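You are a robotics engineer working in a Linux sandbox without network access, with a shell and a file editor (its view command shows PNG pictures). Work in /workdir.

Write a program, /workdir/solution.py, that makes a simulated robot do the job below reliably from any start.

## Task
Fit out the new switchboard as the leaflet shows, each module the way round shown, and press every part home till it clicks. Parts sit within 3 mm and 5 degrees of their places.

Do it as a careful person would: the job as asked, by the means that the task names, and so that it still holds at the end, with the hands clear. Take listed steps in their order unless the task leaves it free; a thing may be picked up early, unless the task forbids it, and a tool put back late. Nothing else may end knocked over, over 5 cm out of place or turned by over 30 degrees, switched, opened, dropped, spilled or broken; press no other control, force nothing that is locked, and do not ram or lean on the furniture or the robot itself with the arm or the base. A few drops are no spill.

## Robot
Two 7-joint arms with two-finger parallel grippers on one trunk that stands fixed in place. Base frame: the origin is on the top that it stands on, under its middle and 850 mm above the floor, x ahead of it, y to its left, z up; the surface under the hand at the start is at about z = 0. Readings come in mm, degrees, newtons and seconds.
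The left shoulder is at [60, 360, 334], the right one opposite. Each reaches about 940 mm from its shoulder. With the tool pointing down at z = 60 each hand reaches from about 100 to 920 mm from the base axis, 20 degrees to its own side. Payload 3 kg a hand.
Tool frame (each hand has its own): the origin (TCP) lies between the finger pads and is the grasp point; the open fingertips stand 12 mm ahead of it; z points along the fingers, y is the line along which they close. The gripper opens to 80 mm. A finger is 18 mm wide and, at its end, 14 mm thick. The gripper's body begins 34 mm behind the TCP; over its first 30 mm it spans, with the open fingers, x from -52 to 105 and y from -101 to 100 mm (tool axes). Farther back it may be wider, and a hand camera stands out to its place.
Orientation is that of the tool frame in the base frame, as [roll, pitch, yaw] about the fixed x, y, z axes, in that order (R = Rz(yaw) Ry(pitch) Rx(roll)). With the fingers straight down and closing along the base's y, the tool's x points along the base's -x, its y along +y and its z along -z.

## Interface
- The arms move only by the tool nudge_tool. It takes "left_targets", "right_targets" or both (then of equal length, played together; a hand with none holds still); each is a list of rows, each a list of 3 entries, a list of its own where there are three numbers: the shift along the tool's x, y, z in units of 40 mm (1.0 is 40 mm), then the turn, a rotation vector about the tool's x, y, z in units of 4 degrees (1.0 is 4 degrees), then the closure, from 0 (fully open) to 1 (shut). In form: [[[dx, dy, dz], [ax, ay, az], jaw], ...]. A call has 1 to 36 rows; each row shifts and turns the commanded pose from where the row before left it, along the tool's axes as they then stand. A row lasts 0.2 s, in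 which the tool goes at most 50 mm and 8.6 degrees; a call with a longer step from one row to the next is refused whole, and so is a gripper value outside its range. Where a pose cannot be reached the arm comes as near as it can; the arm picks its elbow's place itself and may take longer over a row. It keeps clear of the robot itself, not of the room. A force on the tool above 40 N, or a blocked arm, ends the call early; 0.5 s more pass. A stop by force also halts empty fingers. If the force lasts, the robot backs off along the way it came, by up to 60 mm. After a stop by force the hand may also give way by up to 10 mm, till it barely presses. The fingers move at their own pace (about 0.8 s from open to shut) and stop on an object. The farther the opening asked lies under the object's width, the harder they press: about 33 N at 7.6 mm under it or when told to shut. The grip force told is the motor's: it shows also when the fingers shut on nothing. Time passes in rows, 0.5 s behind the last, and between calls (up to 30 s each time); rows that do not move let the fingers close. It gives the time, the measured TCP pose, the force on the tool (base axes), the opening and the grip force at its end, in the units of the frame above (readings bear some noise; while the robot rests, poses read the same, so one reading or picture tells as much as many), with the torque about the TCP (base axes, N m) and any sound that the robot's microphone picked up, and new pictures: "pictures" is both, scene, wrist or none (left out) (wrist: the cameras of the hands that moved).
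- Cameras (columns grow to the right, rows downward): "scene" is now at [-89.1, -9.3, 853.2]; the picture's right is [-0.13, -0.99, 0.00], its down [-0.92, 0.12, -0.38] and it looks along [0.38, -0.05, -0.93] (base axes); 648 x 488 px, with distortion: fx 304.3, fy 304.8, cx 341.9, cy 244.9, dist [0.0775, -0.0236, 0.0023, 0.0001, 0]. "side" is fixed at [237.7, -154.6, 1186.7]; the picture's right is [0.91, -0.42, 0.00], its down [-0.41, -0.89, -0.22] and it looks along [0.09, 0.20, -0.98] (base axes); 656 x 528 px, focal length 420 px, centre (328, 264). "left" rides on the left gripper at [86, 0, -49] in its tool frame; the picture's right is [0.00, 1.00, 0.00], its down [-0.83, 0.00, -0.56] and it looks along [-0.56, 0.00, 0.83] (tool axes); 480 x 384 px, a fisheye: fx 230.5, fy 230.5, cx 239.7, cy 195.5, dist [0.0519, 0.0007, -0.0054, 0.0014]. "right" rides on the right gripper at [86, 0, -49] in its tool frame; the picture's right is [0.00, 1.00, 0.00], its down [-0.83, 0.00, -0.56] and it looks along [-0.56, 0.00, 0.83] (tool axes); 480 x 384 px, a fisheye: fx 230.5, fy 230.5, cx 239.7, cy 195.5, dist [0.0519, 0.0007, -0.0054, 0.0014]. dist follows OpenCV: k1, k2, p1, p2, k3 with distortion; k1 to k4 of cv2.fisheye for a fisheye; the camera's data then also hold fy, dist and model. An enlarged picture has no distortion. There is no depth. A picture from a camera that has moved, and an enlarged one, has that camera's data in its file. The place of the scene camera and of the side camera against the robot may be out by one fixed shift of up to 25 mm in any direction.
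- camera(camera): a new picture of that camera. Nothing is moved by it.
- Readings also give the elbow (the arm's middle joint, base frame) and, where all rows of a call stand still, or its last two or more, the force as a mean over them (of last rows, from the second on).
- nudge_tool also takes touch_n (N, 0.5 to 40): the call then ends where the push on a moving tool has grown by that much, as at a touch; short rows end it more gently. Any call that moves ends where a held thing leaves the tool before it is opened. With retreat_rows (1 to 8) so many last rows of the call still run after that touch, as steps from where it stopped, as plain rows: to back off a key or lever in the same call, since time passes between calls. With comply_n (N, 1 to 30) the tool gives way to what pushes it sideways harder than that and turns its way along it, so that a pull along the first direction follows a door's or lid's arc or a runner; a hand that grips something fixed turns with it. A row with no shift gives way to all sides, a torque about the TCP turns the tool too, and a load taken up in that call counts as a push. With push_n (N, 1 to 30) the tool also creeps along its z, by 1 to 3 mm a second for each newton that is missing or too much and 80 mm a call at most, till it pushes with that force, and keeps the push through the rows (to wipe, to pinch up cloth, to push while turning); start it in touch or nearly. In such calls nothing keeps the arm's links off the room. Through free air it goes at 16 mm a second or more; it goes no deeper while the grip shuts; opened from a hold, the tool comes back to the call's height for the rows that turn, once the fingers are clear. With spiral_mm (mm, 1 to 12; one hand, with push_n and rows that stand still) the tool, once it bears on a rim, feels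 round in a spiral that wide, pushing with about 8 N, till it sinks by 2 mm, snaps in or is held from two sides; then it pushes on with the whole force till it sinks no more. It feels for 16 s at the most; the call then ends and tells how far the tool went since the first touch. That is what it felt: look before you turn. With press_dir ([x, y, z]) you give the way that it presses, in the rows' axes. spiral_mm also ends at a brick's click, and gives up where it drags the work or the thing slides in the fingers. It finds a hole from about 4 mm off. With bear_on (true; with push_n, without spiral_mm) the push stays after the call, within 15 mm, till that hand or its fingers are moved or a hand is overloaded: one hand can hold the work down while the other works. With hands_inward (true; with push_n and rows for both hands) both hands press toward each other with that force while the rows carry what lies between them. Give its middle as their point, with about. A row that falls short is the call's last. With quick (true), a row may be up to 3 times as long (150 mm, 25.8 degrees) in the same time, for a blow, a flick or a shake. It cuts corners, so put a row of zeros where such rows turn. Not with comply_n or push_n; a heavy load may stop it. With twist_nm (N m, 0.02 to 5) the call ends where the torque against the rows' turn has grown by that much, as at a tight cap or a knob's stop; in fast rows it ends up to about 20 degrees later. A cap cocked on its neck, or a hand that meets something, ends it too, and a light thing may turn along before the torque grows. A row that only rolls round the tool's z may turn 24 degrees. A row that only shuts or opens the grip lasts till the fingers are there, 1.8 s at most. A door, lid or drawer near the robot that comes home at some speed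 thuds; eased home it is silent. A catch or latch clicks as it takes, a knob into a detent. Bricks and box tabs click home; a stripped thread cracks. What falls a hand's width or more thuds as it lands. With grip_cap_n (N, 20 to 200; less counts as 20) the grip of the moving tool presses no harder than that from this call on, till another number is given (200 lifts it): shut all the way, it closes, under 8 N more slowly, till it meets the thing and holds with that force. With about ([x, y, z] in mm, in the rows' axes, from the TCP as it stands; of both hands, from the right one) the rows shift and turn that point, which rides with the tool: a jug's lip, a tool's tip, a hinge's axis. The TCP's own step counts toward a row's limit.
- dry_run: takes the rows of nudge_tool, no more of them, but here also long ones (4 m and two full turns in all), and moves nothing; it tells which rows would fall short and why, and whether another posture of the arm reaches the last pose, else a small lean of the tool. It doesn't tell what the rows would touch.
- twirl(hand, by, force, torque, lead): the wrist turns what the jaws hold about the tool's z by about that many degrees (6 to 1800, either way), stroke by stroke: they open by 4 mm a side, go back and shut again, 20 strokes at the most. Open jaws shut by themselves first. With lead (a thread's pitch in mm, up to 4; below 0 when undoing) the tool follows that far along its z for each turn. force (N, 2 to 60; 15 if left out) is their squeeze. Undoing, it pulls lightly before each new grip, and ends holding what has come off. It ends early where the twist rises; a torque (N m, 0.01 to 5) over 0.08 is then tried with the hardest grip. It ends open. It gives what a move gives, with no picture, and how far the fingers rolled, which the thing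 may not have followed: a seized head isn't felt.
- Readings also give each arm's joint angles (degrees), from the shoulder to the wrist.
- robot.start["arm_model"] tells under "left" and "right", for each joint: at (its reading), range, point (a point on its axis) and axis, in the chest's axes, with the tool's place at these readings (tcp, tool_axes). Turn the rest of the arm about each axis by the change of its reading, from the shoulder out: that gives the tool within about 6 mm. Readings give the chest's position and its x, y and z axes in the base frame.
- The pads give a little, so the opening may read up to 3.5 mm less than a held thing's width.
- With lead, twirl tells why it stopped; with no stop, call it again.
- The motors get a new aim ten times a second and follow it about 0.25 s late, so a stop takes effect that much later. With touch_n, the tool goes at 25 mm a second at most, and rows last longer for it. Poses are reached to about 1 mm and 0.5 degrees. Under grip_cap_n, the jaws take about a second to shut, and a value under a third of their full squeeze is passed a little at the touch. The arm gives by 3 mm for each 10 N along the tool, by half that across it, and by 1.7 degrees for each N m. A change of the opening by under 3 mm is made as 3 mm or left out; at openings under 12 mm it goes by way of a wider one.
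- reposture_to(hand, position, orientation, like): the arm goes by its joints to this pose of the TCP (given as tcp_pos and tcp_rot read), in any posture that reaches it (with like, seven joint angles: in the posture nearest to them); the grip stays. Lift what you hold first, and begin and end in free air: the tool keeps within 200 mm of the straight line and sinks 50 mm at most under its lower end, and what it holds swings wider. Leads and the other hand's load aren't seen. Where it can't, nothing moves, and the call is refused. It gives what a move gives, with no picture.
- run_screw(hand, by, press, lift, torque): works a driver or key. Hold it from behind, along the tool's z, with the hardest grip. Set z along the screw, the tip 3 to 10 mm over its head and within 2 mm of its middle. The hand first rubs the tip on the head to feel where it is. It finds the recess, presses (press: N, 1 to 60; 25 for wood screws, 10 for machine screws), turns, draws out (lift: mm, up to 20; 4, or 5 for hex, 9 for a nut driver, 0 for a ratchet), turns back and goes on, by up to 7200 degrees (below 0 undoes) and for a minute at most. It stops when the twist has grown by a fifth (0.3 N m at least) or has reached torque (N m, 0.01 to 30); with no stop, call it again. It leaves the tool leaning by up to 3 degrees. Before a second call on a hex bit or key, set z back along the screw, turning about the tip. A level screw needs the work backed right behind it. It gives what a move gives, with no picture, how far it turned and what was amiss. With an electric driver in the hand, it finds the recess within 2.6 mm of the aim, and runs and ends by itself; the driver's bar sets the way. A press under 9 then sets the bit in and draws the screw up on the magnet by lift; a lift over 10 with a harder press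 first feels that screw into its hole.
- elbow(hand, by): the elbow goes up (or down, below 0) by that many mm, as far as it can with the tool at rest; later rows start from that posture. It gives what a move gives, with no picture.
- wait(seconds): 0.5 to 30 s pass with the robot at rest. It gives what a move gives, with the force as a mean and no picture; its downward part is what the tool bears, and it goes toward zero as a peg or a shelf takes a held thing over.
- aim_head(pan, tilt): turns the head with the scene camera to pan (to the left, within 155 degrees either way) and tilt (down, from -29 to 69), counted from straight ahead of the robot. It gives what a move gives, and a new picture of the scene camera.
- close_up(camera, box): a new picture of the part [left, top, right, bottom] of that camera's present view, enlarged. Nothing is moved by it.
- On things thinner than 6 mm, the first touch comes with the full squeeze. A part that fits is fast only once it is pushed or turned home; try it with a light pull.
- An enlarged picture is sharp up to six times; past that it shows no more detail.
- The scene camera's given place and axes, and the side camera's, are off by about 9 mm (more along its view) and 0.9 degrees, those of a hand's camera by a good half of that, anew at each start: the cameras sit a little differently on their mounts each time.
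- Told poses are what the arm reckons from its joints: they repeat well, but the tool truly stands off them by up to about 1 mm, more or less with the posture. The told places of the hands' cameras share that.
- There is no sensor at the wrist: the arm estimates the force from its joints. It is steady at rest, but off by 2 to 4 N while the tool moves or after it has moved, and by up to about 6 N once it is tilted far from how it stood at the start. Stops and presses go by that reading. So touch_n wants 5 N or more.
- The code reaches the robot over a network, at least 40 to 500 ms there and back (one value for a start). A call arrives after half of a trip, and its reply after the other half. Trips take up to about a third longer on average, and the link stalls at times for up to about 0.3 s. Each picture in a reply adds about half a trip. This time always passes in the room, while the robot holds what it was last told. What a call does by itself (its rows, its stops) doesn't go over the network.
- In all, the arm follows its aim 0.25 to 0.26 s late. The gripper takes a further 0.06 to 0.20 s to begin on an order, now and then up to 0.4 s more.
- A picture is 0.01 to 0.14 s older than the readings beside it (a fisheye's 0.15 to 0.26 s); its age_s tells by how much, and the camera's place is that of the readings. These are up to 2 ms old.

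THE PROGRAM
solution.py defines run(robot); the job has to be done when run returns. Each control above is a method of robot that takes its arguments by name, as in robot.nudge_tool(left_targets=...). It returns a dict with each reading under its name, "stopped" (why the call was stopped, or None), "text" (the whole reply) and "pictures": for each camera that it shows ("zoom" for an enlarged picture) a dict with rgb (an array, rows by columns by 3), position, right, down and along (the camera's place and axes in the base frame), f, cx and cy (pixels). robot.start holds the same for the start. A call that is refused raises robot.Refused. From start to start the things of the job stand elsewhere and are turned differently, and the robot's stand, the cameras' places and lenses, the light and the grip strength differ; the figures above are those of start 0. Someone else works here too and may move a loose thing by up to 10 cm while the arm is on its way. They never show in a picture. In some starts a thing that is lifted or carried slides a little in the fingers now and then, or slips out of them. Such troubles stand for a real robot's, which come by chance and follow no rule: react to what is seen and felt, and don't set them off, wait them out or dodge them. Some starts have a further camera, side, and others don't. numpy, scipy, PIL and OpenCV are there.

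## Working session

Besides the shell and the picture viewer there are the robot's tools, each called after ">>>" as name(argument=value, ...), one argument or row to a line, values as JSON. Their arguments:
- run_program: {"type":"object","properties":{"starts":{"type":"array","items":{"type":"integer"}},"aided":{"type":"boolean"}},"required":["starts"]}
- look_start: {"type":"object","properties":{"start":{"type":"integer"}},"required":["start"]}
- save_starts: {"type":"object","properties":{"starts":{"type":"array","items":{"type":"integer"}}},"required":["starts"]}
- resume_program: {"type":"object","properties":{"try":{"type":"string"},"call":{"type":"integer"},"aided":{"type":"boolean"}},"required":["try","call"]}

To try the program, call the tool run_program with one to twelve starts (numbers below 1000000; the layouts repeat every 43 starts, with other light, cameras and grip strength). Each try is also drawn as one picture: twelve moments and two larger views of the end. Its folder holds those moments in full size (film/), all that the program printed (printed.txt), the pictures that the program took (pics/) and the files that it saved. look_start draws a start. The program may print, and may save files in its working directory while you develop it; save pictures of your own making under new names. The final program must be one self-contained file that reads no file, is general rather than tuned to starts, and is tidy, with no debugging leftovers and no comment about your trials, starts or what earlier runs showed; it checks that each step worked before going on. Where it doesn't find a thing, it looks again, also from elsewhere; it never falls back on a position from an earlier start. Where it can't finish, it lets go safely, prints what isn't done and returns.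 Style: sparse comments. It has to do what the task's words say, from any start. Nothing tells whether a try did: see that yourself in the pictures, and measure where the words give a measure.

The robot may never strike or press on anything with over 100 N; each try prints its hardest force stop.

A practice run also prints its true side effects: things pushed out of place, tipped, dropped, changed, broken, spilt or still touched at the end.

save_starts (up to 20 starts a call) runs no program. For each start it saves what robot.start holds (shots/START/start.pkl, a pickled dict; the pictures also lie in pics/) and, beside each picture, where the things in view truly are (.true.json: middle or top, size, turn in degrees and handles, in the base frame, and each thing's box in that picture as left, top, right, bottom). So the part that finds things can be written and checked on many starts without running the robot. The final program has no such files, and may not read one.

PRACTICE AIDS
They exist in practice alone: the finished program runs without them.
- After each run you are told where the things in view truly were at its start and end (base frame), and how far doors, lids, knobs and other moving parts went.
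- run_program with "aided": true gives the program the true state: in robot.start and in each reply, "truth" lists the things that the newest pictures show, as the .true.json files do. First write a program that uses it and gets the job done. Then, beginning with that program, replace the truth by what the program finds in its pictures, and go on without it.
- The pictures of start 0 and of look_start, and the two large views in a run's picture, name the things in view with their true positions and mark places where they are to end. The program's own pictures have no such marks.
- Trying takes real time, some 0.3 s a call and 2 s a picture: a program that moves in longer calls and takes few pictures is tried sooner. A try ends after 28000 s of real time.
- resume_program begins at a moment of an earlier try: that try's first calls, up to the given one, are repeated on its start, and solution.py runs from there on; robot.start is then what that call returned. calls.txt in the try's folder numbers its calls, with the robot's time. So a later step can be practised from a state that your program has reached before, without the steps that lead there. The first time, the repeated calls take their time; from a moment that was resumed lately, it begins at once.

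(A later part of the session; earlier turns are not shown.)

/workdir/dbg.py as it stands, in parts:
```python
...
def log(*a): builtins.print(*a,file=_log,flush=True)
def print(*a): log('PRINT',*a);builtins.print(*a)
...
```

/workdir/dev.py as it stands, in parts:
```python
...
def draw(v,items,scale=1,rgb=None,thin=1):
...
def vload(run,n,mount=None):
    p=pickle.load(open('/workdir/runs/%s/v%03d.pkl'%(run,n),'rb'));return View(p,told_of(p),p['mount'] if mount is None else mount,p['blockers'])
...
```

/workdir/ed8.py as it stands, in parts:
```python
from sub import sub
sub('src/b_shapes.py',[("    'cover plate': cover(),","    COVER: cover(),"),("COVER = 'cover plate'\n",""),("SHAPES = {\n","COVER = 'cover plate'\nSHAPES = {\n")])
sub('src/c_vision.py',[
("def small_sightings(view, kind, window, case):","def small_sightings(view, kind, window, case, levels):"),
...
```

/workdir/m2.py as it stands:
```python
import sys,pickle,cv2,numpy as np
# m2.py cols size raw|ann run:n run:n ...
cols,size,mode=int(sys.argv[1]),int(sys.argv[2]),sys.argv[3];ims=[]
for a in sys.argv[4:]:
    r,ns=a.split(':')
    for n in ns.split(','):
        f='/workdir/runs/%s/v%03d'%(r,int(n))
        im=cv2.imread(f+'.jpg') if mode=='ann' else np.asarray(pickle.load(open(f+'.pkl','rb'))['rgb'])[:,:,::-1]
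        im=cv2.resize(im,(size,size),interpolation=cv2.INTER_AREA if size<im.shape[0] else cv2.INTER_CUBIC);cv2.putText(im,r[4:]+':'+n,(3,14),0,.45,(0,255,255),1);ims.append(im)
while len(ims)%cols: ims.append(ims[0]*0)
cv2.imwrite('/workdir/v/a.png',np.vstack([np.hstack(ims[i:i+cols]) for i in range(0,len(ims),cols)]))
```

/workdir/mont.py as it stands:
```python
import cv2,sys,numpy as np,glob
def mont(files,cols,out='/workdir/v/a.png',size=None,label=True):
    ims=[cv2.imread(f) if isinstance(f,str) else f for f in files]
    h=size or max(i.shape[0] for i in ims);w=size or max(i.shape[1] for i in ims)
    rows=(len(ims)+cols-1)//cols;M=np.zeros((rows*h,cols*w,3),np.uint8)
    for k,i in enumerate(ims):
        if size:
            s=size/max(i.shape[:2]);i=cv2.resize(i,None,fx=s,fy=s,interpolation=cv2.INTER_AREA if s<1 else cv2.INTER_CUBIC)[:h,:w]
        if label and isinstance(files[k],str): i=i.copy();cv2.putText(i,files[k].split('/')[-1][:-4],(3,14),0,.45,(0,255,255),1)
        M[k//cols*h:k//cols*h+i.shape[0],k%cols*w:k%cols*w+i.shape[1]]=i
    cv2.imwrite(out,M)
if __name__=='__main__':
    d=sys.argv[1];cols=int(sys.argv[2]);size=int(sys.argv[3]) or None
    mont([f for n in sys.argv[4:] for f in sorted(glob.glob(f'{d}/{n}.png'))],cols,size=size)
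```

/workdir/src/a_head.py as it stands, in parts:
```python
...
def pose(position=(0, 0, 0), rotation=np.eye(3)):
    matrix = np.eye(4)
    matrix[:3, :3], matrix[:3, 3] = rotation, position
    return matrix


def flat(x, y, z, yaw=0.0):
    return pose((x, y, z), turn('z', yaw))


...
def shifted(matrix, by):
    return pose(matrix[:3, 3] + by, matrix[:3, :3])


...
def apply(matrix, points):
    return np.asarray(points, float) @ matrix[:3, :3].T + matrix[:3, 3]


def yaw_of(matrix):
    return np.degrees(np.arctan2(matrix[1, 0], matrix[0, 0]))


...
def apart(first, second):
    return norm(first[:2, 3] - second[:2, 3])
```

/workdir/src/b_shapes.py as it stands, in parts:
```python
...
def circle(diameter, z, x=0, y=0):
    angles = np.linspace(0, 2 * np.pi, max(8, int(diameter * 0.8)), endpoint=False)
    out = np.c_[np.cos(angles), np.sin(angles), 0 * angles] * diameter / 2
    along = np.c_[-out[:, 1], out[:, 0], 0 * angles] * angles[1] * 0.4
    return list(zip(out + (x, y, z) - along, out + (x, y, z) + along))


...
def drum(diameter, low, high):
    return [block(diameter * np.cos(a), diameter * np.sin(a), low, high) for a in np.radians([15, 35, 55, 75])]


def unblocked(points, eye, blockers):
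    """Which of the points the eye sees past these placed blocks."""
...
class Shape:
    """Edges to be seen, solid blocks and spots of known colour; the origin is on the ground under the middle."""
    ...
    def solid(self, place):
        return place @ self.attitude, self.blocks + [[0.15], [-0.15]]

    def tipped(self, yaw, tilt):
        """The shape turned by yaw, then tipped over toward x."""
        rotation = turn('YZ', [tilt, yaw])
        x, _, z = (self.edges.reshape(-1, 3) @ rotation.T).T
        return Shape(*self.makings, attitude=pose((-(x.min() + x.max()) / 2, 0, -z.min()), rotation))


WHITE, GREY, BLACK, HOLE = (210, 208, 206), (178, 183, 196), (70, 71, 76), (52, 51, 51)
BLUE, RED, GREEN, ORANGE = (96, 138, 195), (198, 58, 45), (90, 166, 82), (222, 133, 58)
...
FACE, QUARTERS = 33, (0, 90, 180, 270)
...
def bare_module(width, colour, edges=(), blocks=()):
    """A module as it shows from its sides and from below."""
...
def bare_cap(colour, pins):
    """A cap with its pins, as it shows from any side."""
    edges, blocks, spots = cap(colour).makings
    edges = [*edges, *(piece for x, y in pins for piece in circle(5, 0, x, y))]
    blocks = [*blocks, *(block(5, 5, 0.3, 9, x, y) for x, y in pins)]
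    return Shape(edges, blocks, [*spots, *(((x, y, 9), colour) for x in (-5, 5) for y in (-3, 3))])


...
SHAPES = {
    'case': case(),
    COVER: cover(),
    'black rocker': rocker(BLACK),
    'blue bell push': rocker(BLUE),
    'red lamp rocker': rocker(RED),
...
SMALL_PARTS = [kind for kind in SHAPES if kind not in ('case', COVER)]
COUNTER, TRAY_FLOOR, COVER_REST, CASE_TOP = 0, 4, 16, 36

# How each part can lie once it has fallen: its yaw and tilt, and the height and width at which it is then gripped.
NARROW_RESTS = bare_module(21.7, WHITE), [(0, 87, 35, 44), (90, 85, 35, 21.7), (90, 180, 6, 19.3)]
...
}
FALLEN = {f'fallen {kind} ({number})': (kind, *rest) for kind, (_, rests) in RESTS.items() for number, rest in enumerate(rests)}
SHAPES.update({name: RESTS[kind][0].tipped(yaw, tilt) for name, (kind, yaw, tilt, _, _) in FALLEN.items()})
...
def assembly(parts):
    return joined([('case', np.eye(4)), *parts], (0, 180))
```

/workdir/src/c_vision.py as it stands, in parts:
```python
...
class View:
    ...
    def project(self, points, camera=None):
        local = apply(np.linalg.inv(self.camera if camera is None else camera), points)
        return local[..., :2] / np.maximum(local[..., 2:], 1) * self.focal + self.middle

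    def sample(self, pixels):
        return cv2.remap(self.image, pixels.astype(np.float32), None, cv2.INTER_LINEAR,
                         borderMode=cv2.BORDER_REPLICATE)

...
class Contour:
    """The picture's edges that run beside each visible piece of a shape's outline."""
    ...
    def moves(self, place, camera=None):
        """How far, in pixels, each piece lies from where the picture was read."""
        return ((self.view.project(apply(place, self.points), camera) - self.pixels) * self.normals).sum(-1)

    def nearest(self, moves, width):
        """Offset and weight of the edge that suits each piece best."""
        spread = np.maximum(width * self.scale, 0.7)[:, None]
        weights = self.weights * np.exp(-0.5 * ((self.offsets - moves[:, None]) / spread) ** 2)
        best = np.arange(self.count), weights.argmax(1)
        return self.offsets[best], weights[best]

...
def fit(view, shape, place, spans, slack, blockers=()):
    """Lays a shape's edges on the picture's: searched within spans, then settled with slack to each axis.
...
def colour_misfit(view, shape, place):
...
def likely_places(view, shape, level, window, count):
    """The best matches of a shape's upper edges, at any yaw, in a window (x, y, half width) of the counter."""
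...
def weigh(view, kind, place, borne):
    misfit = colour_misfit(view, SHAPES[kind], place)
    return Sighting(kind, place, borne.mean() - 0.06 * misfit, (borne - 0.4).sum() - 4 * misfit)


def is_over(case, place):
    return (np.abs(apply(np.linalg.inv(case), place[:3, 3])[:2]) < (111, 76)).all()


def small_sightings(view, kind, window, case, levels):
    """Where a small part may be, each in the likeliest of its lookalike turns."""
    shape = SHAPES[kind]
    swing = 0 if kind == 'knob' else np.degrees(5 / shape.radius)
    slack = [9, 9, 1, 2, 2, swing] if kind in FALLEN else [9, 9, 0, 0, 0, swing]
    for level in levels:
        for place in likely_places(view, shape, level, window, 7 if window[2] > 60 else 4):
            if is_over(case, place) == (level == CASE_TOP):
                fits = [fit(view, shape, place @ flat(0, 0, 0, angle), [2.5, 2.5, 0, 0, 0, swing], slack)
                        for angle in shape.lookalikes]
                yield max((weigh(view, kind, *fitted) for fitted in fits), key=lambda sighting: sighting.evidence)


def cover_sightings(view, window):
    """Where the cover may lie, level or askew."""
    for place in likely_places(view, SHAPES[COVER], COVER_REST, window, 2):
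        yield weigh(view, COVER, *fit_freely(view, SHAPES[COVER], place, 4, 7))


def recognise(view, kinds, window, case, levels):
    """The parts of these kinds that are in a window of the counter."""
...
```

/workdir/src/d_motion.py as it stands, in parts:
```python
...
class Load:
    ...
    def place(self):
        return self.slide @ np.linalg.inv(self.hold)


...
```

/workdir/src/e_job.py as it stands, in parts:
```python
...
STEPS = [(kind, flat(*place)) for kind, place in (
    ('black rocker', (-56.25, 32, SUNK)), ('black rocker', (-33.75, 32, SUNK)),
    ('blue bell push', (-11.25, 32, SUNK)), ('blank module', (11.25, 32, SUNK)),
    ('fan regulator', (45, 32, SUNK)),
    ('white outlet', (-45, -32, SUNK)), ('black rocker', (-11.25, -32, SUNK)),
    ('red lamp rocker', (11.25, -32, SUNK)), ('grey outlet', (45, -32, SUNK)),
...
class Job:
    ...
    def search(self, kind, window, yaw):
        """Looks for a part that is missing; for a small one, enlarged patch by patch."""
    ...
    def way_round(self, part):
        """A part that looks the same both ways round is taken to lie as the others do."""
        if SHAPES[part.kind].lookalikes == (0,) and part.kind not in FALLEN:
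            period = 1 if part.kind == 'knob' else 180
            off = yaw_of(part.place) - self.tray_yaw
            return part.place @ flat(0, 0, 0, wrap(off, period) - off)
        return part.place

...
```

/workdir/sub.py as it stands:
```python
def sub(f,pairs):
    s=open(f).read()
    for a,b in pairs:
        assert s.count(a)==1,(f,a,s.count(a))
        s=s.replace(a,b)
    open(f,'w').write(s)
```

>>> run_program(
  starts=[8],
)

```text
start 8: the program ran to its end; ended at 1855 s after 878 calls; force stops 0; side effects: none; picture: runs/036_start8/film.png
truly, at the start (base frame, mm): switchboard case middle [221.0, -140.0, 18.0], turned 10.0 degrees; black rocker middle [239.0, 335.0, 23.0], turned -90.0 degrees; black rocker middle [239.0, 415.0, 23.0], turned -90.0 degrees; blue bell push middle [239.0, 215.0, 23.0], turned -90.0 degrees; blank module middle [239.0, 295.0, 21.0], turned -90.0 degrees; fan regulator middle [313.0, 315.0, 25.0], turned -90.0 degrees; white outlet module middle [313.0, 235.0, 21.0], turned -90.0 degrees; black rocker middle [239.0, 255.0, 23.0], turned -90.0 degrees; red lamp rocker middle [239.0, 375.0, 23.0], turned -90.0 degrees; grey outlet module middle [313.0, 395.0, 21.0], turned -90.0 degrees; black fan knob middle [379.0, 315.0, 12.0], turned -90.0 degrees; green safety cap middle [379.0, 395.0, 17.0], turned -90.0 degrees; cover plate middle [314.0, -394.0, 20.0], turned -90.0 degrees; orange safety cap middle [379.0, 235.0, 17.0], turned -90.0 degrees; sink light switch middle [638.0, 350.0, 268.0], turned to -7.0 degrees (shut -7.0, open 7.0); ceiling light switch middle [638.0, 374.0, 265.0], turned to 7.0 degrees (shut -7.0, open 7.0)
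truly, at the end (base frame, mm): switchboard case middle [221.0, -140.0, 18.0], turned 10.0 degrees; black rocker middle [239.0, 335.0, 23.0], turned -90.0 degrees; black rocker middle [182.0, -114.0, 31.0], turned 10.0 degrees; blue bell push middle [430.0, 125.0, 19.0], turned 15.0 degrees; blank module middle [239.0, 295.0, 21.0], turned -90.0 degrees; fan regulator middle [330.0, 341.0, 25.0], turned -90.0 degrees; white outlet module middle [313.0, 235.0, 21.0], turned -90.0 degrees; black rocker middle [160.0, -118.0, 31.0], turned 9.0 degrees; red lamp rocker middle [239.0, 375.0, 23.0], turned -90.0 degrees; grey outlet module middle [313.0, 395.0, 21.0], turned -90.0 degrees; black fan knob middle [379.0, 315.0, 12.0], turned -90.0 degrees; green safety cap middle [379.0, 395.0, 17.0], turned -90.0 degrees; cover plate middle [314.0, -394.0, 20.0], turned -90.0 degrees; orange safety cap middle [386.0, 243.0, 17.0], turned -88.0 degrees; ceiling light switch middle [638.0, 374.0, 265.0], turned to 7.0 degrees (shut -7.0, open 7.0); kettle lid middle [465.0, -762.0, 185.0], turned to -0.0 degrees (shut 0.0, open 80.0)
truly, parts that move: sink light switch turns from -7 (shut) to 7 (open) degrees: -7 at the start, -7 to -7 on the way, -7 at the end; ceiling light switch turns from -7 (shut) to 7 (open) degrees: 7 at the start, 7 to 7 on the way, 7 at the end; right socket switch turns from -7 (shut) to 7 (open) degrees: -7 at the start, -7 to -7 on the way, -7 at the end; kettle lid turns from 0 (shut) to 80 (open) degrees: -0 at the start, -0 to -0 on the way, -0 at the end; left socket switch turns from -7 (shut) to 7 (open) degrees: -7 at the start, -7 to -7 on the way, -7 at the end
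install: the part slipped out of the fingers
install: the part slipped out of the fingers
install: no blue bell push is to be seen within reach
install: no blue bell push is to be seen within reach
install: no blue bell push is to be seen within reach
install: the fallen blue bell push (2) is not between the fingers
install: no blue bell push is to be seen within reach
install: no blue bell push is to be seen within reach
Not fitted: blue bell push, blank module, fan regulator, white outlet, black rocker, red lamp rocker
```

```bash
cd /workdir && cat > lg.py <<'E'
import sys,re
# compact log: lg.py run [from] [to]
L=open(f'/workdir/runs/{sys.argv[1]}/log.txt').read().split('\n')
def squeeze(l):
    return re.sub(r'(\[v(\d+)\] )(\[v\d+\] )*(\[v(\d+)\] )',r'[v\2-\5] ',l)
for l in L[int(sys.argv[2]) if len(sys.argv)>2 else 0:int(sys.argv[3]) if len(sys.argv)>3 else None]:
    l=squeeze(l)
    if re.search(r'^  (lower|gripped|reached|--|press)|^case|REFUSED|heard: snap|held \[|inspect|calib|find case|^\[v005',l) and 'all' not in sys.argv: continue
    print(l[:170])
E
python3 lg.py 036_start8
```

```text
===== black rocker t 0.0 call 0
[v008] close black rocker [239.51 254.35   4.  ] -90.0 sup 0.89 ev 46 cost 128 hold 90
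   ! 50 [269. 129. 107.] w 20.8 [] out of reach
DROPPED black rocker [270. 127. 110.] 20
PRINT install: the part slipped out of the fingers
[v009-018] close fallen black rocker (1) [360.5  214.86   4.43] -93.6 sup 0.91 ev 25 cost 73841 hold 0
[v019]   lower end [-0.11 -0.27  0.32] [ 0.1 -2.   0.6]
stand up fallen black rocker (1) 340 599.9516442101019 True -41.4762524149847
[v020-021] close black rocker [340.   593.26   0.  ] -1.1 sup 0.75 ev 34 cost 89 hold 90
[v022] close black rocker [340.04 593.06   0.  ] -0.6 sup 0.83 ev 40 cost 62 hold 90
===== black rocker t 323.4 call 173
[v025-034] close black rocker [239.27 414.51   4.  ] -90.0 sup 0.83 ev 41 cost 155 hold 90
===== blue bell push t 441.8 call 237
[v037] close blue bell push [239.15 214.65   4.  ] -90.1 sup 0.83 ev 39 cost 103 hold -90
DROPPED blue bell push [270.  28. 110.] 23
PRINT install: the part slipped out of the fingers
[v038-092] close fallen blue bell push (0) [ 250.84 -168.91   36.68] 8.1 sup 0.51 ev 8 cost 1 hold 0
[v093] close fallen blue bell push (2) [ 250.38 -170.63   35.39] 99.2 sup 0.40 ev 0 cost 29 hold 0
[v094] close fallen blue bell push (2) [ 181.14 -114.77   35.02] 99.6 sup 0.49 ev 6 cost 37756 hold 0
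[v095-112] PRINT install: no blue bell push is to be seen within reach
[v113-167] close fallen blue bell push (2) [ 251.5  -169.55   36.3 ] 100.6 sup 0.44 ev 4 cost 22143 hold 0
close fallen blue bell push (2) [ 275.17 -165.57   36.01] 100.1 sup 0.34 ev -4 cost 29 hold 0
[v168] close fallen blue bell push (2) [ 182.04 -116.7    36.1 ] 98.0 sup 0.44 ev 4 cost 33 hold 0
close fallen blue bell push (0) [ 240.64 -105.63   36.24] 8.3 sup 0.34 ev -5 cost 1 hold 0
[v169-186] PRINT install: no blue bell push is to be seen within reach
[v187-241] close fallen blue bell push (2) [ 251.99 -169.43   36.05] 100.6 sup 0.46 ev 4 cost 21184 hold 0
close fallen blue bell push (2) [ 275.6  -165.48   36.55] 100.2 sup 0.36 ev -3 cost 29 hold 0
[v242] close fallen blue bell push (2) [ 181.69 -114.11   36.19] 98.5 sup 0.48 ev 7 cost 33 hold 0
close fallen blue bell push (2) [ 204.88 -142.73   35.9 ] 10.3 sup 0.33 ev -4 cost 3 hold 0
[v243-260] PRINT install: no blue bell push is to be seen within reach
[v261-315] close fallen blue bell push (0) [ 250.5  -170.61   36.52] 9.5 sup 0.46 ev 3 cost 1 hold 0
[v316] close fallen blue bell push (2) [ 181.65 -118.44   35.16] -80.6 sup 0.52 ev 9 cost 36424 hold 180
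[v317]   lower end [-0.42 -0.08 -0.16] [-0.3 -1.1  1.3]
PRINT install: the fallen blue bell push (2) is not between the fingers
[v318-373] close fallen blue bell push (2) [ 251.88 -169.48   36.34] 100.4 sup 0.46 ev 5 cost 29 hold 0
[v374] close fallen blue bell push (2) [ 182.13 -116.16   35.92] -82.4 sup 0.43 ev 3 cost 55 hold 0
close fallen blue bell push (2) [ 205.07 -142.5    35.85] 10.0 sup 0.33 ev -5 cost 3 hold 0
[v375-392] PRINT install: no blue bell push is to be seen within reach
[v393-447] close fallen blue bell push (0) [ 249.88 -170.44   36.54] 9.0 sup 0.44 ev 2 cost 154727 hold 0
close fallen blue bell push (2) [ 269.79 -166.66   36.28] 100.1 sup 0.36 ev -2 cost 29 hold 0
[v448] close fallen blue bell push (2) [ 184.48 -131.26   34.82] -80.8 sup 0.41 ev 1 cost 75661 hold 0
[v449-466] PRINT install: no blue bell push is to be seen within reach
PRINT Not fitted: blue bell push, blank module, fan regulator, white outlet, black rocker, red lamp rocker
END calls 878
```

```bash
cd /workdir && python3 m2.py 4 360 ann 036_start8:38,45,46,63,64,92,94,316
```

```text
(no output)
```

View /workdir/v/a.png

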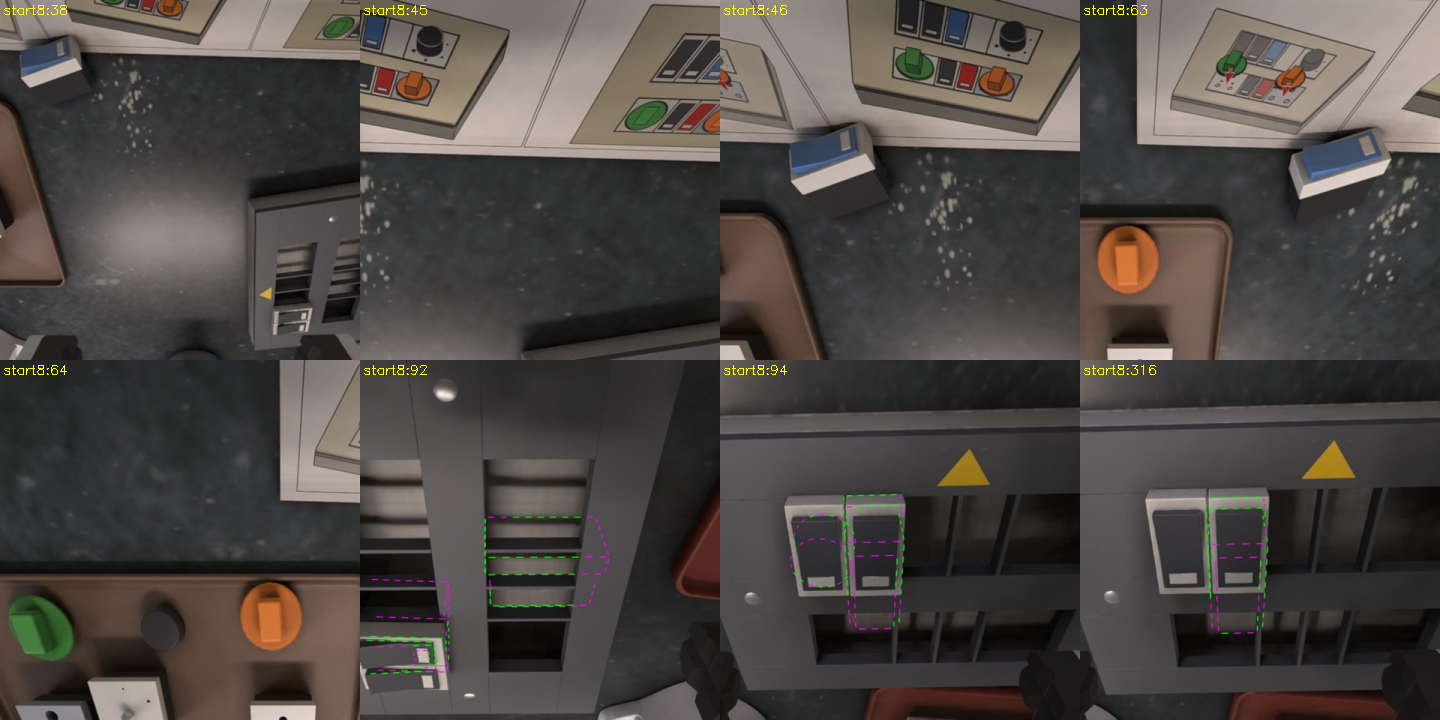

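```bash
cd /workdir && cat > t43.py <<'E'
from dev import *
case=flat(221,-140,0,10)
for n,w in (46,(460,78,55)),(63,(460,178,55)),(44,(360,78,55)):
    v=vload('036_start8',n)
    for k in ['blue bell push']:
        for s in small_sightings(v,k,w,case,[4,0]): print(n,s.kind,s.place[:3,3],round(yaw_of(s.place)),'%.2f %.0f'%(s.support,s.evidence),'misfit %.2f'%colour_misfit(v,SHAPES[k],s.place))
    print([(s.kind,s.place[:3,3],round(s.support,2)) for s in recognise(v,SMALL_PARTS+[f for f in FALLEN if 'blue' in f],w,case,[4,0])])
v=vload('036_start8',46);T=flat(430,125,0,15);T,b=fit(v,SHAPES['blue bell push'],T,[3,3,0,0,0,5],[9,9,0,0,0,5]);print(T[:3,3],b.mean())
print(v.sample(v.project(apply(T,SHAPES['blue bell push'].spots))[None])[0])
E
python3 t43.py
```

```text
46 blue bell push [464.17  61.43   4.  ] 172 -0.02 -32 misfit 5.48
46 blue bell push [467.33  41.81   4.  ] -3 -0.07 -37 misfit 5.19
46 blue bell push [442.89 124.58   4.  ] 5 0.11 -27 misfit 2.07
46 blue bell push [466.98  80.62   4.  ] -8 0.03 -29 misfit 4.73
46 blue bell push [469.61  62.94   0.  ] -11 -0.00 -31 misfit 4.71
46 blue bell push [468.98  44.14  -0.  ] -8 0.10 -22 misfit 3.98
46 blue bell push [472.75  81.29  -0.  ] -9 0.06 -26 misfit 4.26
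46 blue bell push [443.34 125.64  -0.  ] 7 0.13 -24 misfit 2.09
[]
63 blue bell push [434.91 130.8    4.  ] 15 0.13 -26 misfit 1.28
63 blue bell push [451.48 217.08   4.  ] 178 0.07 -25 misfit 3.54
63 blue bell push [451.18 203.46   4.  ] 178 0.07 -26 misfit 3.42
63 blue bell push [454.13 186.88   4.  ] -1 0.07 -26 misfit 3.69
63 blue bell push [436.08 125.97  -0.  ] 15 0.15 -21 misfit 2.30
63 blue bell push [455.24 217.16   0.  ] 179 0.11 -22 misfit 3.46
63 blue bell push [439.  138.8   0. ] -168 0.04 -29 misfit 3.31
63 blue bell push [454.9  203.17  -0.  ] 178 0.16 -17 misfit 3.57
[('blank module', array([453.89, 212.86,   4.  ]), np.float64(0.42))]
44 blue bell push [398.07  55.81   4.  ] 130 0.03 -31 misfit 2.83
44 blue bell push [397.27  68.79   4.  ] 72 0.03 -32 misfit 2.74
44 blue bell push [410.42  60.01   4.  ] -131 0.02 -31 misfit 3.17
44 blue bell push [410.29  80.2    4.  ] 10 0.07 -27 misfit 2.79
44 blue bell push [394.59  62.76  -0.  ] 86 0.06 -28 misfit 2.86
44 blue bell push [411.05  51.47   0.  ] 166 -0.01 -34 misfit 3.26
44 blue bell push [415.57  80.35  -0.  ] -153 0.02 -32 misfit 3.06
44 blue bell push [415.33  68.02  -0.  ] 9 -0.03 -33 misfit 3.45
[]
[433.57 125.73   0.  ] 0.22177969474077236
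[[197.59 184.61 178.  ]
 [198.91 186.6  179.68]
 [ 55.71  59.56  69.45]
 [ 46.9   46.9   47.43]
 [195.94 183.02 176.49]
 [194.99 182.36 176.06]
 [ 54.37  67.85  90.15]
 [ 56.21  75.65 105.17]
 [196.06 184.15 178.04]
 [ 57.    67.98  87.09]]
```

```bash
cd /workdir && cat > ed9.py <<'E'
from sub import sub
s=open('src/b_shapes.py').read()
a=s.index('# How each part can lie');b=s.index('FALLEN = {')
s=s[:a]+'''def module_rests(yaw, width, tilts=(25, 55, 87, 120, 154)):
    return [(yaw, tilt, 35, width) if tilt < 135 else (yaw, tilt, 6, width - 3) for tilt in tilts]


# How a fallen part may lie or lean: its yaw and tilt, and the height on its axis and the width at which it is gripped.
NARROW_RESTS = bare_module(21.7, WHITE), module_rests(0, 44) + module_rests(90, 21.7, (25, 55, 87, 120, 180))
WIDE_RESTS = module_rests(0, 44, (25, 55, 87, 120, 154, 180))
CAP_RESTS = [(yaw, tilt, 10.5, 39.9) for yaw, tilt in ((0, 40), (90, 40), (270, 40), (0, 131), (90, 119), (0, 180))]
RESTS = {
    **dict.fromkeys(['black rocker', 'blue bell push', 'red lamp rocker', 'blank module'], NARROW_RESTS),
    'fan regulator': (bare_module(44.2, WHITE, circle(5, 42.4), drum(6, FACE, 42.3)), WIDE_RESTS[:-1]),
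    'white outlet': (bare_module(44.2, WHITE), WIDE_RESTS),
    'grey outlet': (bare_module(44.2, GREY), WIDE_RESTS),
    'green cap': (bare_cap(GREEN, [(0, 11.3), (-9.5, -10.7), (9.5, -10.7)]), CAP_RESTS),
    'orange cap': (bare_cap(ORANGE, [(0, 14.4), (-12.7, -11.1), (12.7, -11.1)]), CAP_RESTS),
}
'''+s[b:]
open('src/b_shapes.py','w').write(s)
s=open('src/c_vision.py').read()
a=s.index('def small_sightings');b=s.index('def cover_sightings')
s=s[:a]+'''def at_level(view, place, by):
    """The place moved along the line of sight, down by so much."""
    ray = place[:3, 3] - view.camera[:3, 3]
    return shifted(place, -by * ray / ray[2])


def fit_fallen(view, shape, place):
    """Fits a part that touches the level of its place, at about its shape's tilt."""
    level = place[2, 3]
    for spans in [3, 3, 0, 0, 0, 8], [6, 1, 0, 0, 16, 0], [1, 5, 0, 12, 0, 0], [3, 1, 0, 0, 6, 4]:
        place, _ = fit(view, shape, place, spans, [9, 9, 0.5, 3, 6, 9])
        place = at_level(view, place, apply(place, shape.edges)[..., 2].min() - level)
    return fit(view, shape, place, [1, 1, 0, 0, 0, 0], [9, 9, 0.5, 2, 2, 3])


def small_sightings(view, kind, window, case, levels):
    """Where a small part may be, each in the likeliest of its lookalike turns."""
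    shape = SHAPES[kind]
    swing = 0 if kind == 'knob' else np.degrees(5 / shape.radius)
    for level in levels:
        for place in likely_places(view, shape, level, window, 7 if window[2] > 60 else 4):
            if is_over(case, place) != (level == CASE_TOP):
                continue
            fits = [fit_fallen(view, shape, place)] if kind in FALLEN else [
                fit(view, shape, place @ flat(0, 0, 0, angle), [2.5, 2.5, 0, 0, 0, swing], [9, 9, 0, 0, 0, swing])
                for angle in shape.lookalikes]
            yield max((weigh(view, kind, *fitted) for fitted in fits), key=lambda sighting: sighting.evidence)


def shows_through(view, board, case, part):
    """Whether edges of the board are seen where the part would hide them."""
    case, _ = fit(view, board, case, [2, 2, 0, 0, 0, 0], [3, 3, 0, 0, 0, 1])
    contour = Contour(view, board, case, 1)
    if not contour.count:
        return False
    hidden = ~unblocked(apply(case, contour.points), view.camera[:3, 3], [SHAPES[part.kind].solid(part.place)])
    borne = contour.nearest(contour.moves(case), 0.45)[1][hidden] ** 2
    return len(borne) > 3 and borne.mean() > 0.35


'''+s[b:]
open('src/c_vision.py','w').write(s)
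E
python3 ed9.py; cat > t44.py <<'E'
from dev import *
exec(open('src/e_job.py').read().split('@dataclass')[0])
def test(items,cols=4,size=360,least=.43):
  ims=[]
  for run,n,w,kind,case,nfit in items:
    v=vload(run,n);t=time.time()
    if w is None:
        c=v.camera;p=c[:3,3]+c[:3,2]*(20-c[2,3])/c[2,2];w=(p[0],p[1],55)
    board=assembly(STEPS[:nfit])
    r=recognise(v,SMALL_PARTS+[f for f in FALLEN if FALLEN[f][0]==kind],w,case,[4,0]+[36]*int(apart(case,flat(*w))<135+w[2]))
    print(run,n,np.round(w),'%.1fs'%(time.time()-t))
    r=[s for s in r if s.support>least]
    for s in r:
        tilt=np.degrees(np.arccos(np.clip((s.place@SHAPES[s.kind].attitude)[2,2],-1,1)))
        print('   ',s.kind,s.place[:3,3],round(yaw_of(s.place)),'tilt %.0f'%tilt,'%.2f %.0f'%(s.support,s.evidence),'THROUGH' if is_over(case,s.place) and shows_through(v,board,case,s) else '')
    ims.append(cv2.resize(draw(v,[(SHAPES[s.kind],s.place) for s in r]),(size,size),interpolation=cv2.INTER_AREA))
  while len(ims)%cols: ims.append(ims[0]*0)
  cv2.imwrite('v/a.png',np.vstack([np.hstack(ims[i:i+cols]) for i in range(0,len(ims),cols)]))
if __name__=='__main__':
  c8=flat(221,-140,0,10);far=flat(-500,0,0);B='blue bell push'
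  test([('036_start8',46,(460,78,55),B,c8,2),('036_start8',63,(460,178,55),B,c8,2),('036_start8',45,(460,-22,55),B,c8,2),('036_start8',92,(250,-169,42),B,c8,2),
  ('036_start8',94,(181,-115,42),B,c8,2),('036_start8',316,(181,-115,42),B,c8,2),('036_start8',18,(360,215,42),B,c8,0),('034_start3',31,(390,730,60),B,far,0),
  ('034_start3',30,(364,610,42),'fan regulator',far,0),('034_start3',31,(334,888,42),'orange cap',far,0),('033_start1',27,(290,224,42),'white outlet',far,0),('027_start20',15,(183,100,42),B,flat(232,-27,0,43),2)])
E
python3 t44.py
```

```text
036_start8 46 [460  78  55] 7.5s
036_start8 63 [460 178  55] 6.7s
036_start8 45 [460 -22  55] 7.0s
036_start8 92 [ 250 -169   42] 5.3s
    fallen blue bell push (7) [ 265.93 -154.67   38.03] 7 tilt 94 0.65 16 THROUGH
    fallen blue bell push (2) [ 251.03 -168.8    36.84] 8 tilt 86 0.51 9 THROUGH
036_start8 94 [ 181 -115   42] 5.5s
    fallen blue bell push (9) [158.71 -89.65  41.84] -83 tilt 167 0.44 3 THROUGH
036_start8 316 [ 181 -115   42] 6.4s
    fallen blue bell push (9) [ 182.3  -113.67   38.65] 99 tilt 174 0.52 9 THROUGH
036_start8 18 [360 215  42] 8.4s
    fallen blue bell push (7) [360.45 214.32   3.88] -94 tilt 84 0.91 25 
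    blank module [323.92 234.24   4.  ] 0 tilt 0 0.51 8 
034_start3 31 [390 730  60] 4.6s
    green cap [414.12 776.86   0.  ] 90 tilt 0 0.61 27 
    fallen blue bell push (2) [442.37 709.77   4.67] 82 tilt 87 0.65 21 
    fallen blue bell push (2) [338.01 753.79   4.36] 80 tilt 86 0.64 20 
034_start3 30 [364 610  42] 3.4s
    fallen fan regulator (4) [363.57 609.45   1.5 ] -149 tilt 151 0.64 25 
034_start3 31 [334 888  42] 4.1s
    fallen orange cap (4) [340.95 883.59   2.33] 104 tilt 130 0.57 15 
033_start1 27 [290 224  42] 7.4s
    fallen white outlet (2) [291.11 223.71   4.42] -21 tilt 86 0.75 37 
027_start20 15 [183 100  42] 4.9s
    fallen blue bell push (2) [183.43 100.31   4.59] 58 tilt 88 0.55 12 
```

View /workdir/v/a.png

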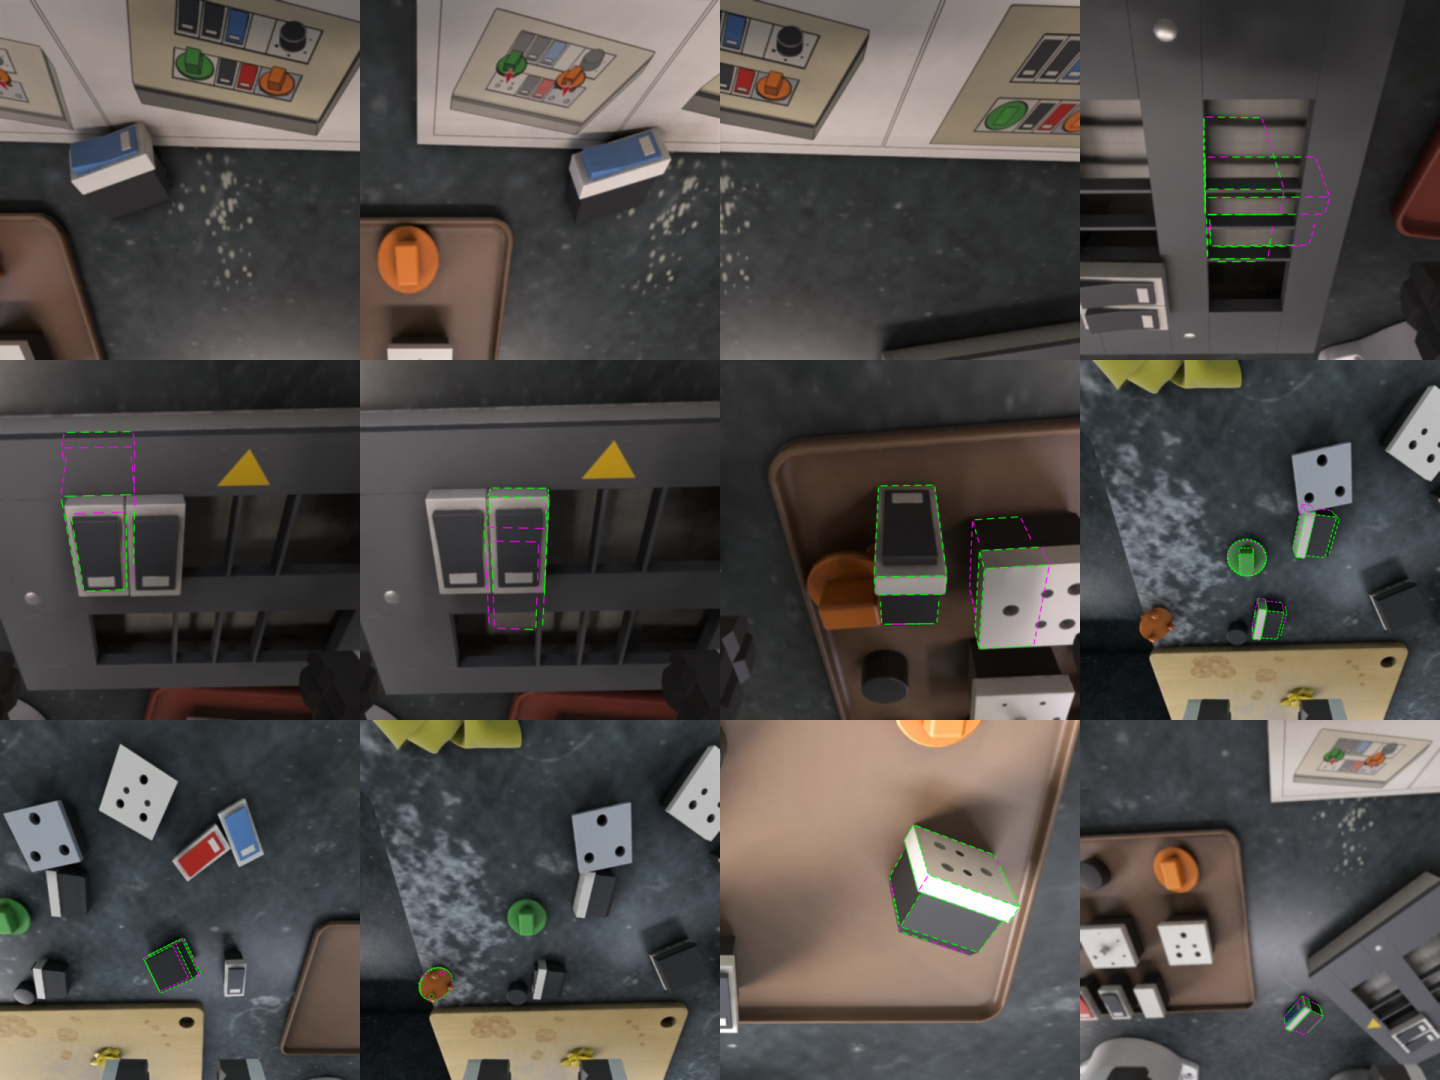

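```bash
cd /workdir && cat > t45.py <<'E'
from dev import *
case=flat(221,-140,0,10);ims=[]
for n,w in (46,(460,78,55)),(63,(460,178,55)):
    v=vload('036_start8',n)
    for i in 0,1:
        k=f'fallen blue bell push ({i})';S=SHAPES[k]
        print(n,k,[(p[:2,3].round().tolist(),round(yaw_of(p))) for p in likely_places(v,S,0,w,4)])
        T,b=fit_fallen(v,S,flat(430,125,0,15));s=weigh(v,k,T,b);print('  ',T[:3,3],Rotation.from_matrix((T@S.attitude)[:3,:3]).as_euler('ZYX',degrees=True),'%.2f %.2f'%(b.mean(),s.support))
        ims.append(draw(v,[(S,T)])[:300])
cv2.imwrite('v/a.png',np.vstack([np.hstack(ims[:2]),np.hstack(ims[2:])]))
E
python3 t45.py
```

```text
46 fallen blue bell push (0) [([458.0, 46.0], -8), ([462.0, 65.0], -8), ([456.0, 82.0], 180), ([458.0, 32.0], 0)]
   [422.7  122.66  -0.48] [15.65 46.54  0.35] 0.66 0.64
46 fallen blue bell push (1) [([460.0, 47.0], 172), ([460.0, 70.0], 172), ([476.0, 44.0], 172), ([432.0, 124.0], -165)]
   [428.64 124.67   1.39] [16.7  55.07  8.47] 0.29 0.28
63 fallen blue bell push (0) [([435.0, 128.0], 22), ([460.0, 177.0], -8), ([477.0, 176.0], 172), ([448.0, 176.0], 172)]
   [421.89 121.4   -0.38] [14.95 47.63  0.11] 0.61 0.59
63 fallen blue bell push (1) [([430.0, 124.0], -165), ([472.0, 174.0], 172), ([460.0, 177.0], 172), ([442.0, 132.0], 30)]
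   [430.33 123.64   1.7 ] [14.96 47.5   0.11] 0.61 0.59
```

View /workdir/v/a.png

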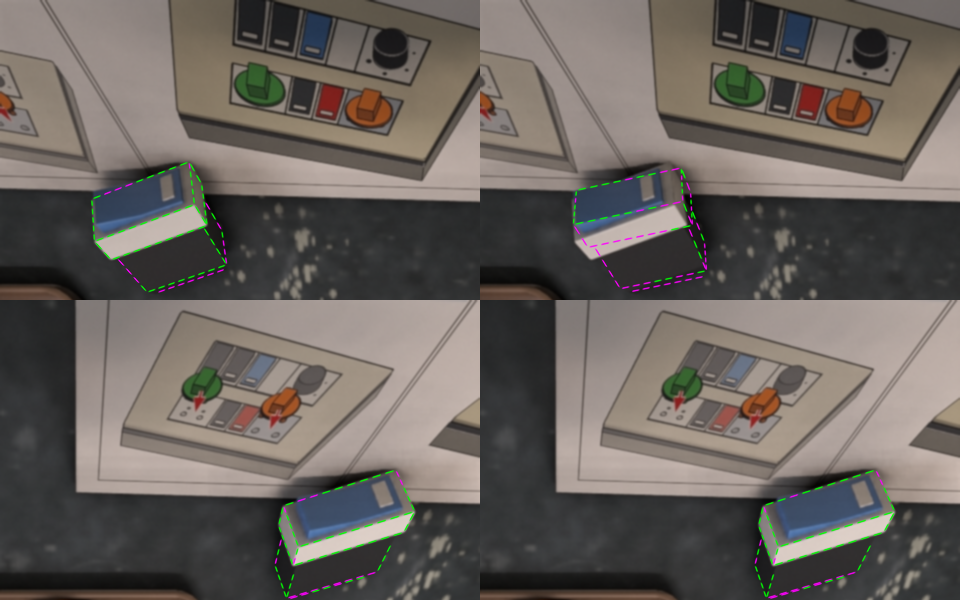

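```bash
cd /workdir && python3 - <<'E'
from sub import sub
sub('src/b_shapes.py',[("return Shape(*self.makings, attitude=pose(","return Shape(*self.makings, (0, 180), pose(")])
sub('src/c_vision.py',[
("for spans in [3, 3, 0, 0, 0, 8], [6, 1, 0, 0, 16, 0]","for spans in [7, 3, 0, 0, 0, 8], [6, 1, 0, 0, 16, 0]"),
('''def small_sightings(''','''def fit_upright(view, shape, place):
    swing = 0 if shape is SHAPES['knob'] else np.degrees(5 / shape.radius)
    return fit(view, shape, place, [2.5, 2.5, 0, 0, 0, swing], [9, 9, 0, 0, 0, swing])


def small_sightings('''),
('''    shape = SHAPES[kind]
    swing = 0 if kind == 'knob' else np.degrees(5 / shape.radius)
    for level in levels:
        for place in likely_places(view, shape, level, window, 7 if window[2] > 60 else 4):
            if is_over(case, place) != (level == CASE_TOP):
                continue
            fits = [fit_fallen(view, shape, place)] if kind in FALLEN else [
                fit(view, shape, place @ flat(0, 0, 0, angle), [2.5, 2.5, 0, 0, 0, swing], [9, 9, 0, 0, 0, swing])
                for angle in shape.lookalikes]
            yield max((weigh(view, kind, *fitted) for fitted in fits), key=lambda sighting: sighting.evidence)
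''','''    shape, method = SHAPES[kind], fit_fallen if kind in FALLEN else fit_upright
    for level in levels:
        for place in likely_places(view, shape, level, window, 7 if window[2] > 50 else 4):
            if is_over(case, place) == (level == CASE_TOP):
                fits = [method(view, shape, place @ flat(0, 0, 0, angle)) for angle in shape.lookalikes]
                yield max((weigh(view, kind, *fitted) for fitted in fits), key=lambda sighting: sighting.evidence)
'''),
])
sub('src/e_job.py',[(" and part.kind not in FALLEN:\n            period",":\n            period")])
E
python3 t44.py
```

```text
036_start8 46 [460  78  55] 22.0s
    fallen blue bell push (1) [431.   124.96   1.76] 15 tilt 47 0.65 19 
    fallen blue bell push (1) [473.77  60.47   5.75] 172 tilt 47 0.48 6 
    fallen blue bell push (9) [436.22  73.03   7.9 ] -92 tilt 171 0.44 3 
    fallen blue bell push (6) [493.52  72.96   1.87] -22 tilt 50 0.43 -8 
036_start8 63 [460 178  55] 22.9s
    fallen blue bell push (1) [429.79 126.47   6.04] 14 tilt 48 0.60 15 
    fallen blue bell push (5) [464.65 224.15   3.51] 0 tilt 20 0.50 6 
036_start8 45 [460 -22  55] 22.9s
036_start8 92 [ 250 -169   42] 10.0s
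    fallen blue bell push (2) [ 251.03 -168.8    36.84] 8 tilt 86 0.51 9 THROUGH
036_start8 94 [ 181 -115   42] 9.0s
    fallen blue bell push (8) [ 180.69 -111.68   36.76] 96 tilt 137 0.50 5 THROUGH
036_start8 316 [ 181 -115   42] 9.2s
    fallen blue bell push (9) [ 169.82 -107.74   37.25] -170 tilt 177 0.52 9 THROUGH
036_start8 18 [360 215  42] 14.7s
    fallen blue bell push (7) [360.45 214.32   3.88] -94 tilt 84 0.91 25 
    blank module [323.92 234.24   4.  ] 0 tilt 0 0.51 8 
034_start3 31 [390 730  60] 13.3s
    green cap [414.12 776.86   0.  ] 90 tilt 0 0.61 27 
    fallen blue bell push (2) [442.43 709.78   4.68] 83 tilt 87 0.66 21 
    fallen blue bell push (2) [338.01 753.79   4.36] 80 tilt 86 0.64 20 
034_start3 30 [364 610  42] 5.4s
    fallen fan regulator (4) [360.98 608.39   1.69] -149 tilt 151 0.60 21 
034_start3 31 [334 888  42] 6.2s
    fallen orange cap (4) [340.95 883.59   2.33] 104 tilt 130 0.57 15 
033_start1 27 [290 224  42] 11.7s
    fallen white outlet (2) [291.11 223.71   4.42] -21 tilt 86 0.75 37 
027_start20 15 [183 100  42] 7.1s
    fallen blue bell push (2) [183.43 100.31   4.59] 58 tilt 88 0.55 12 
```

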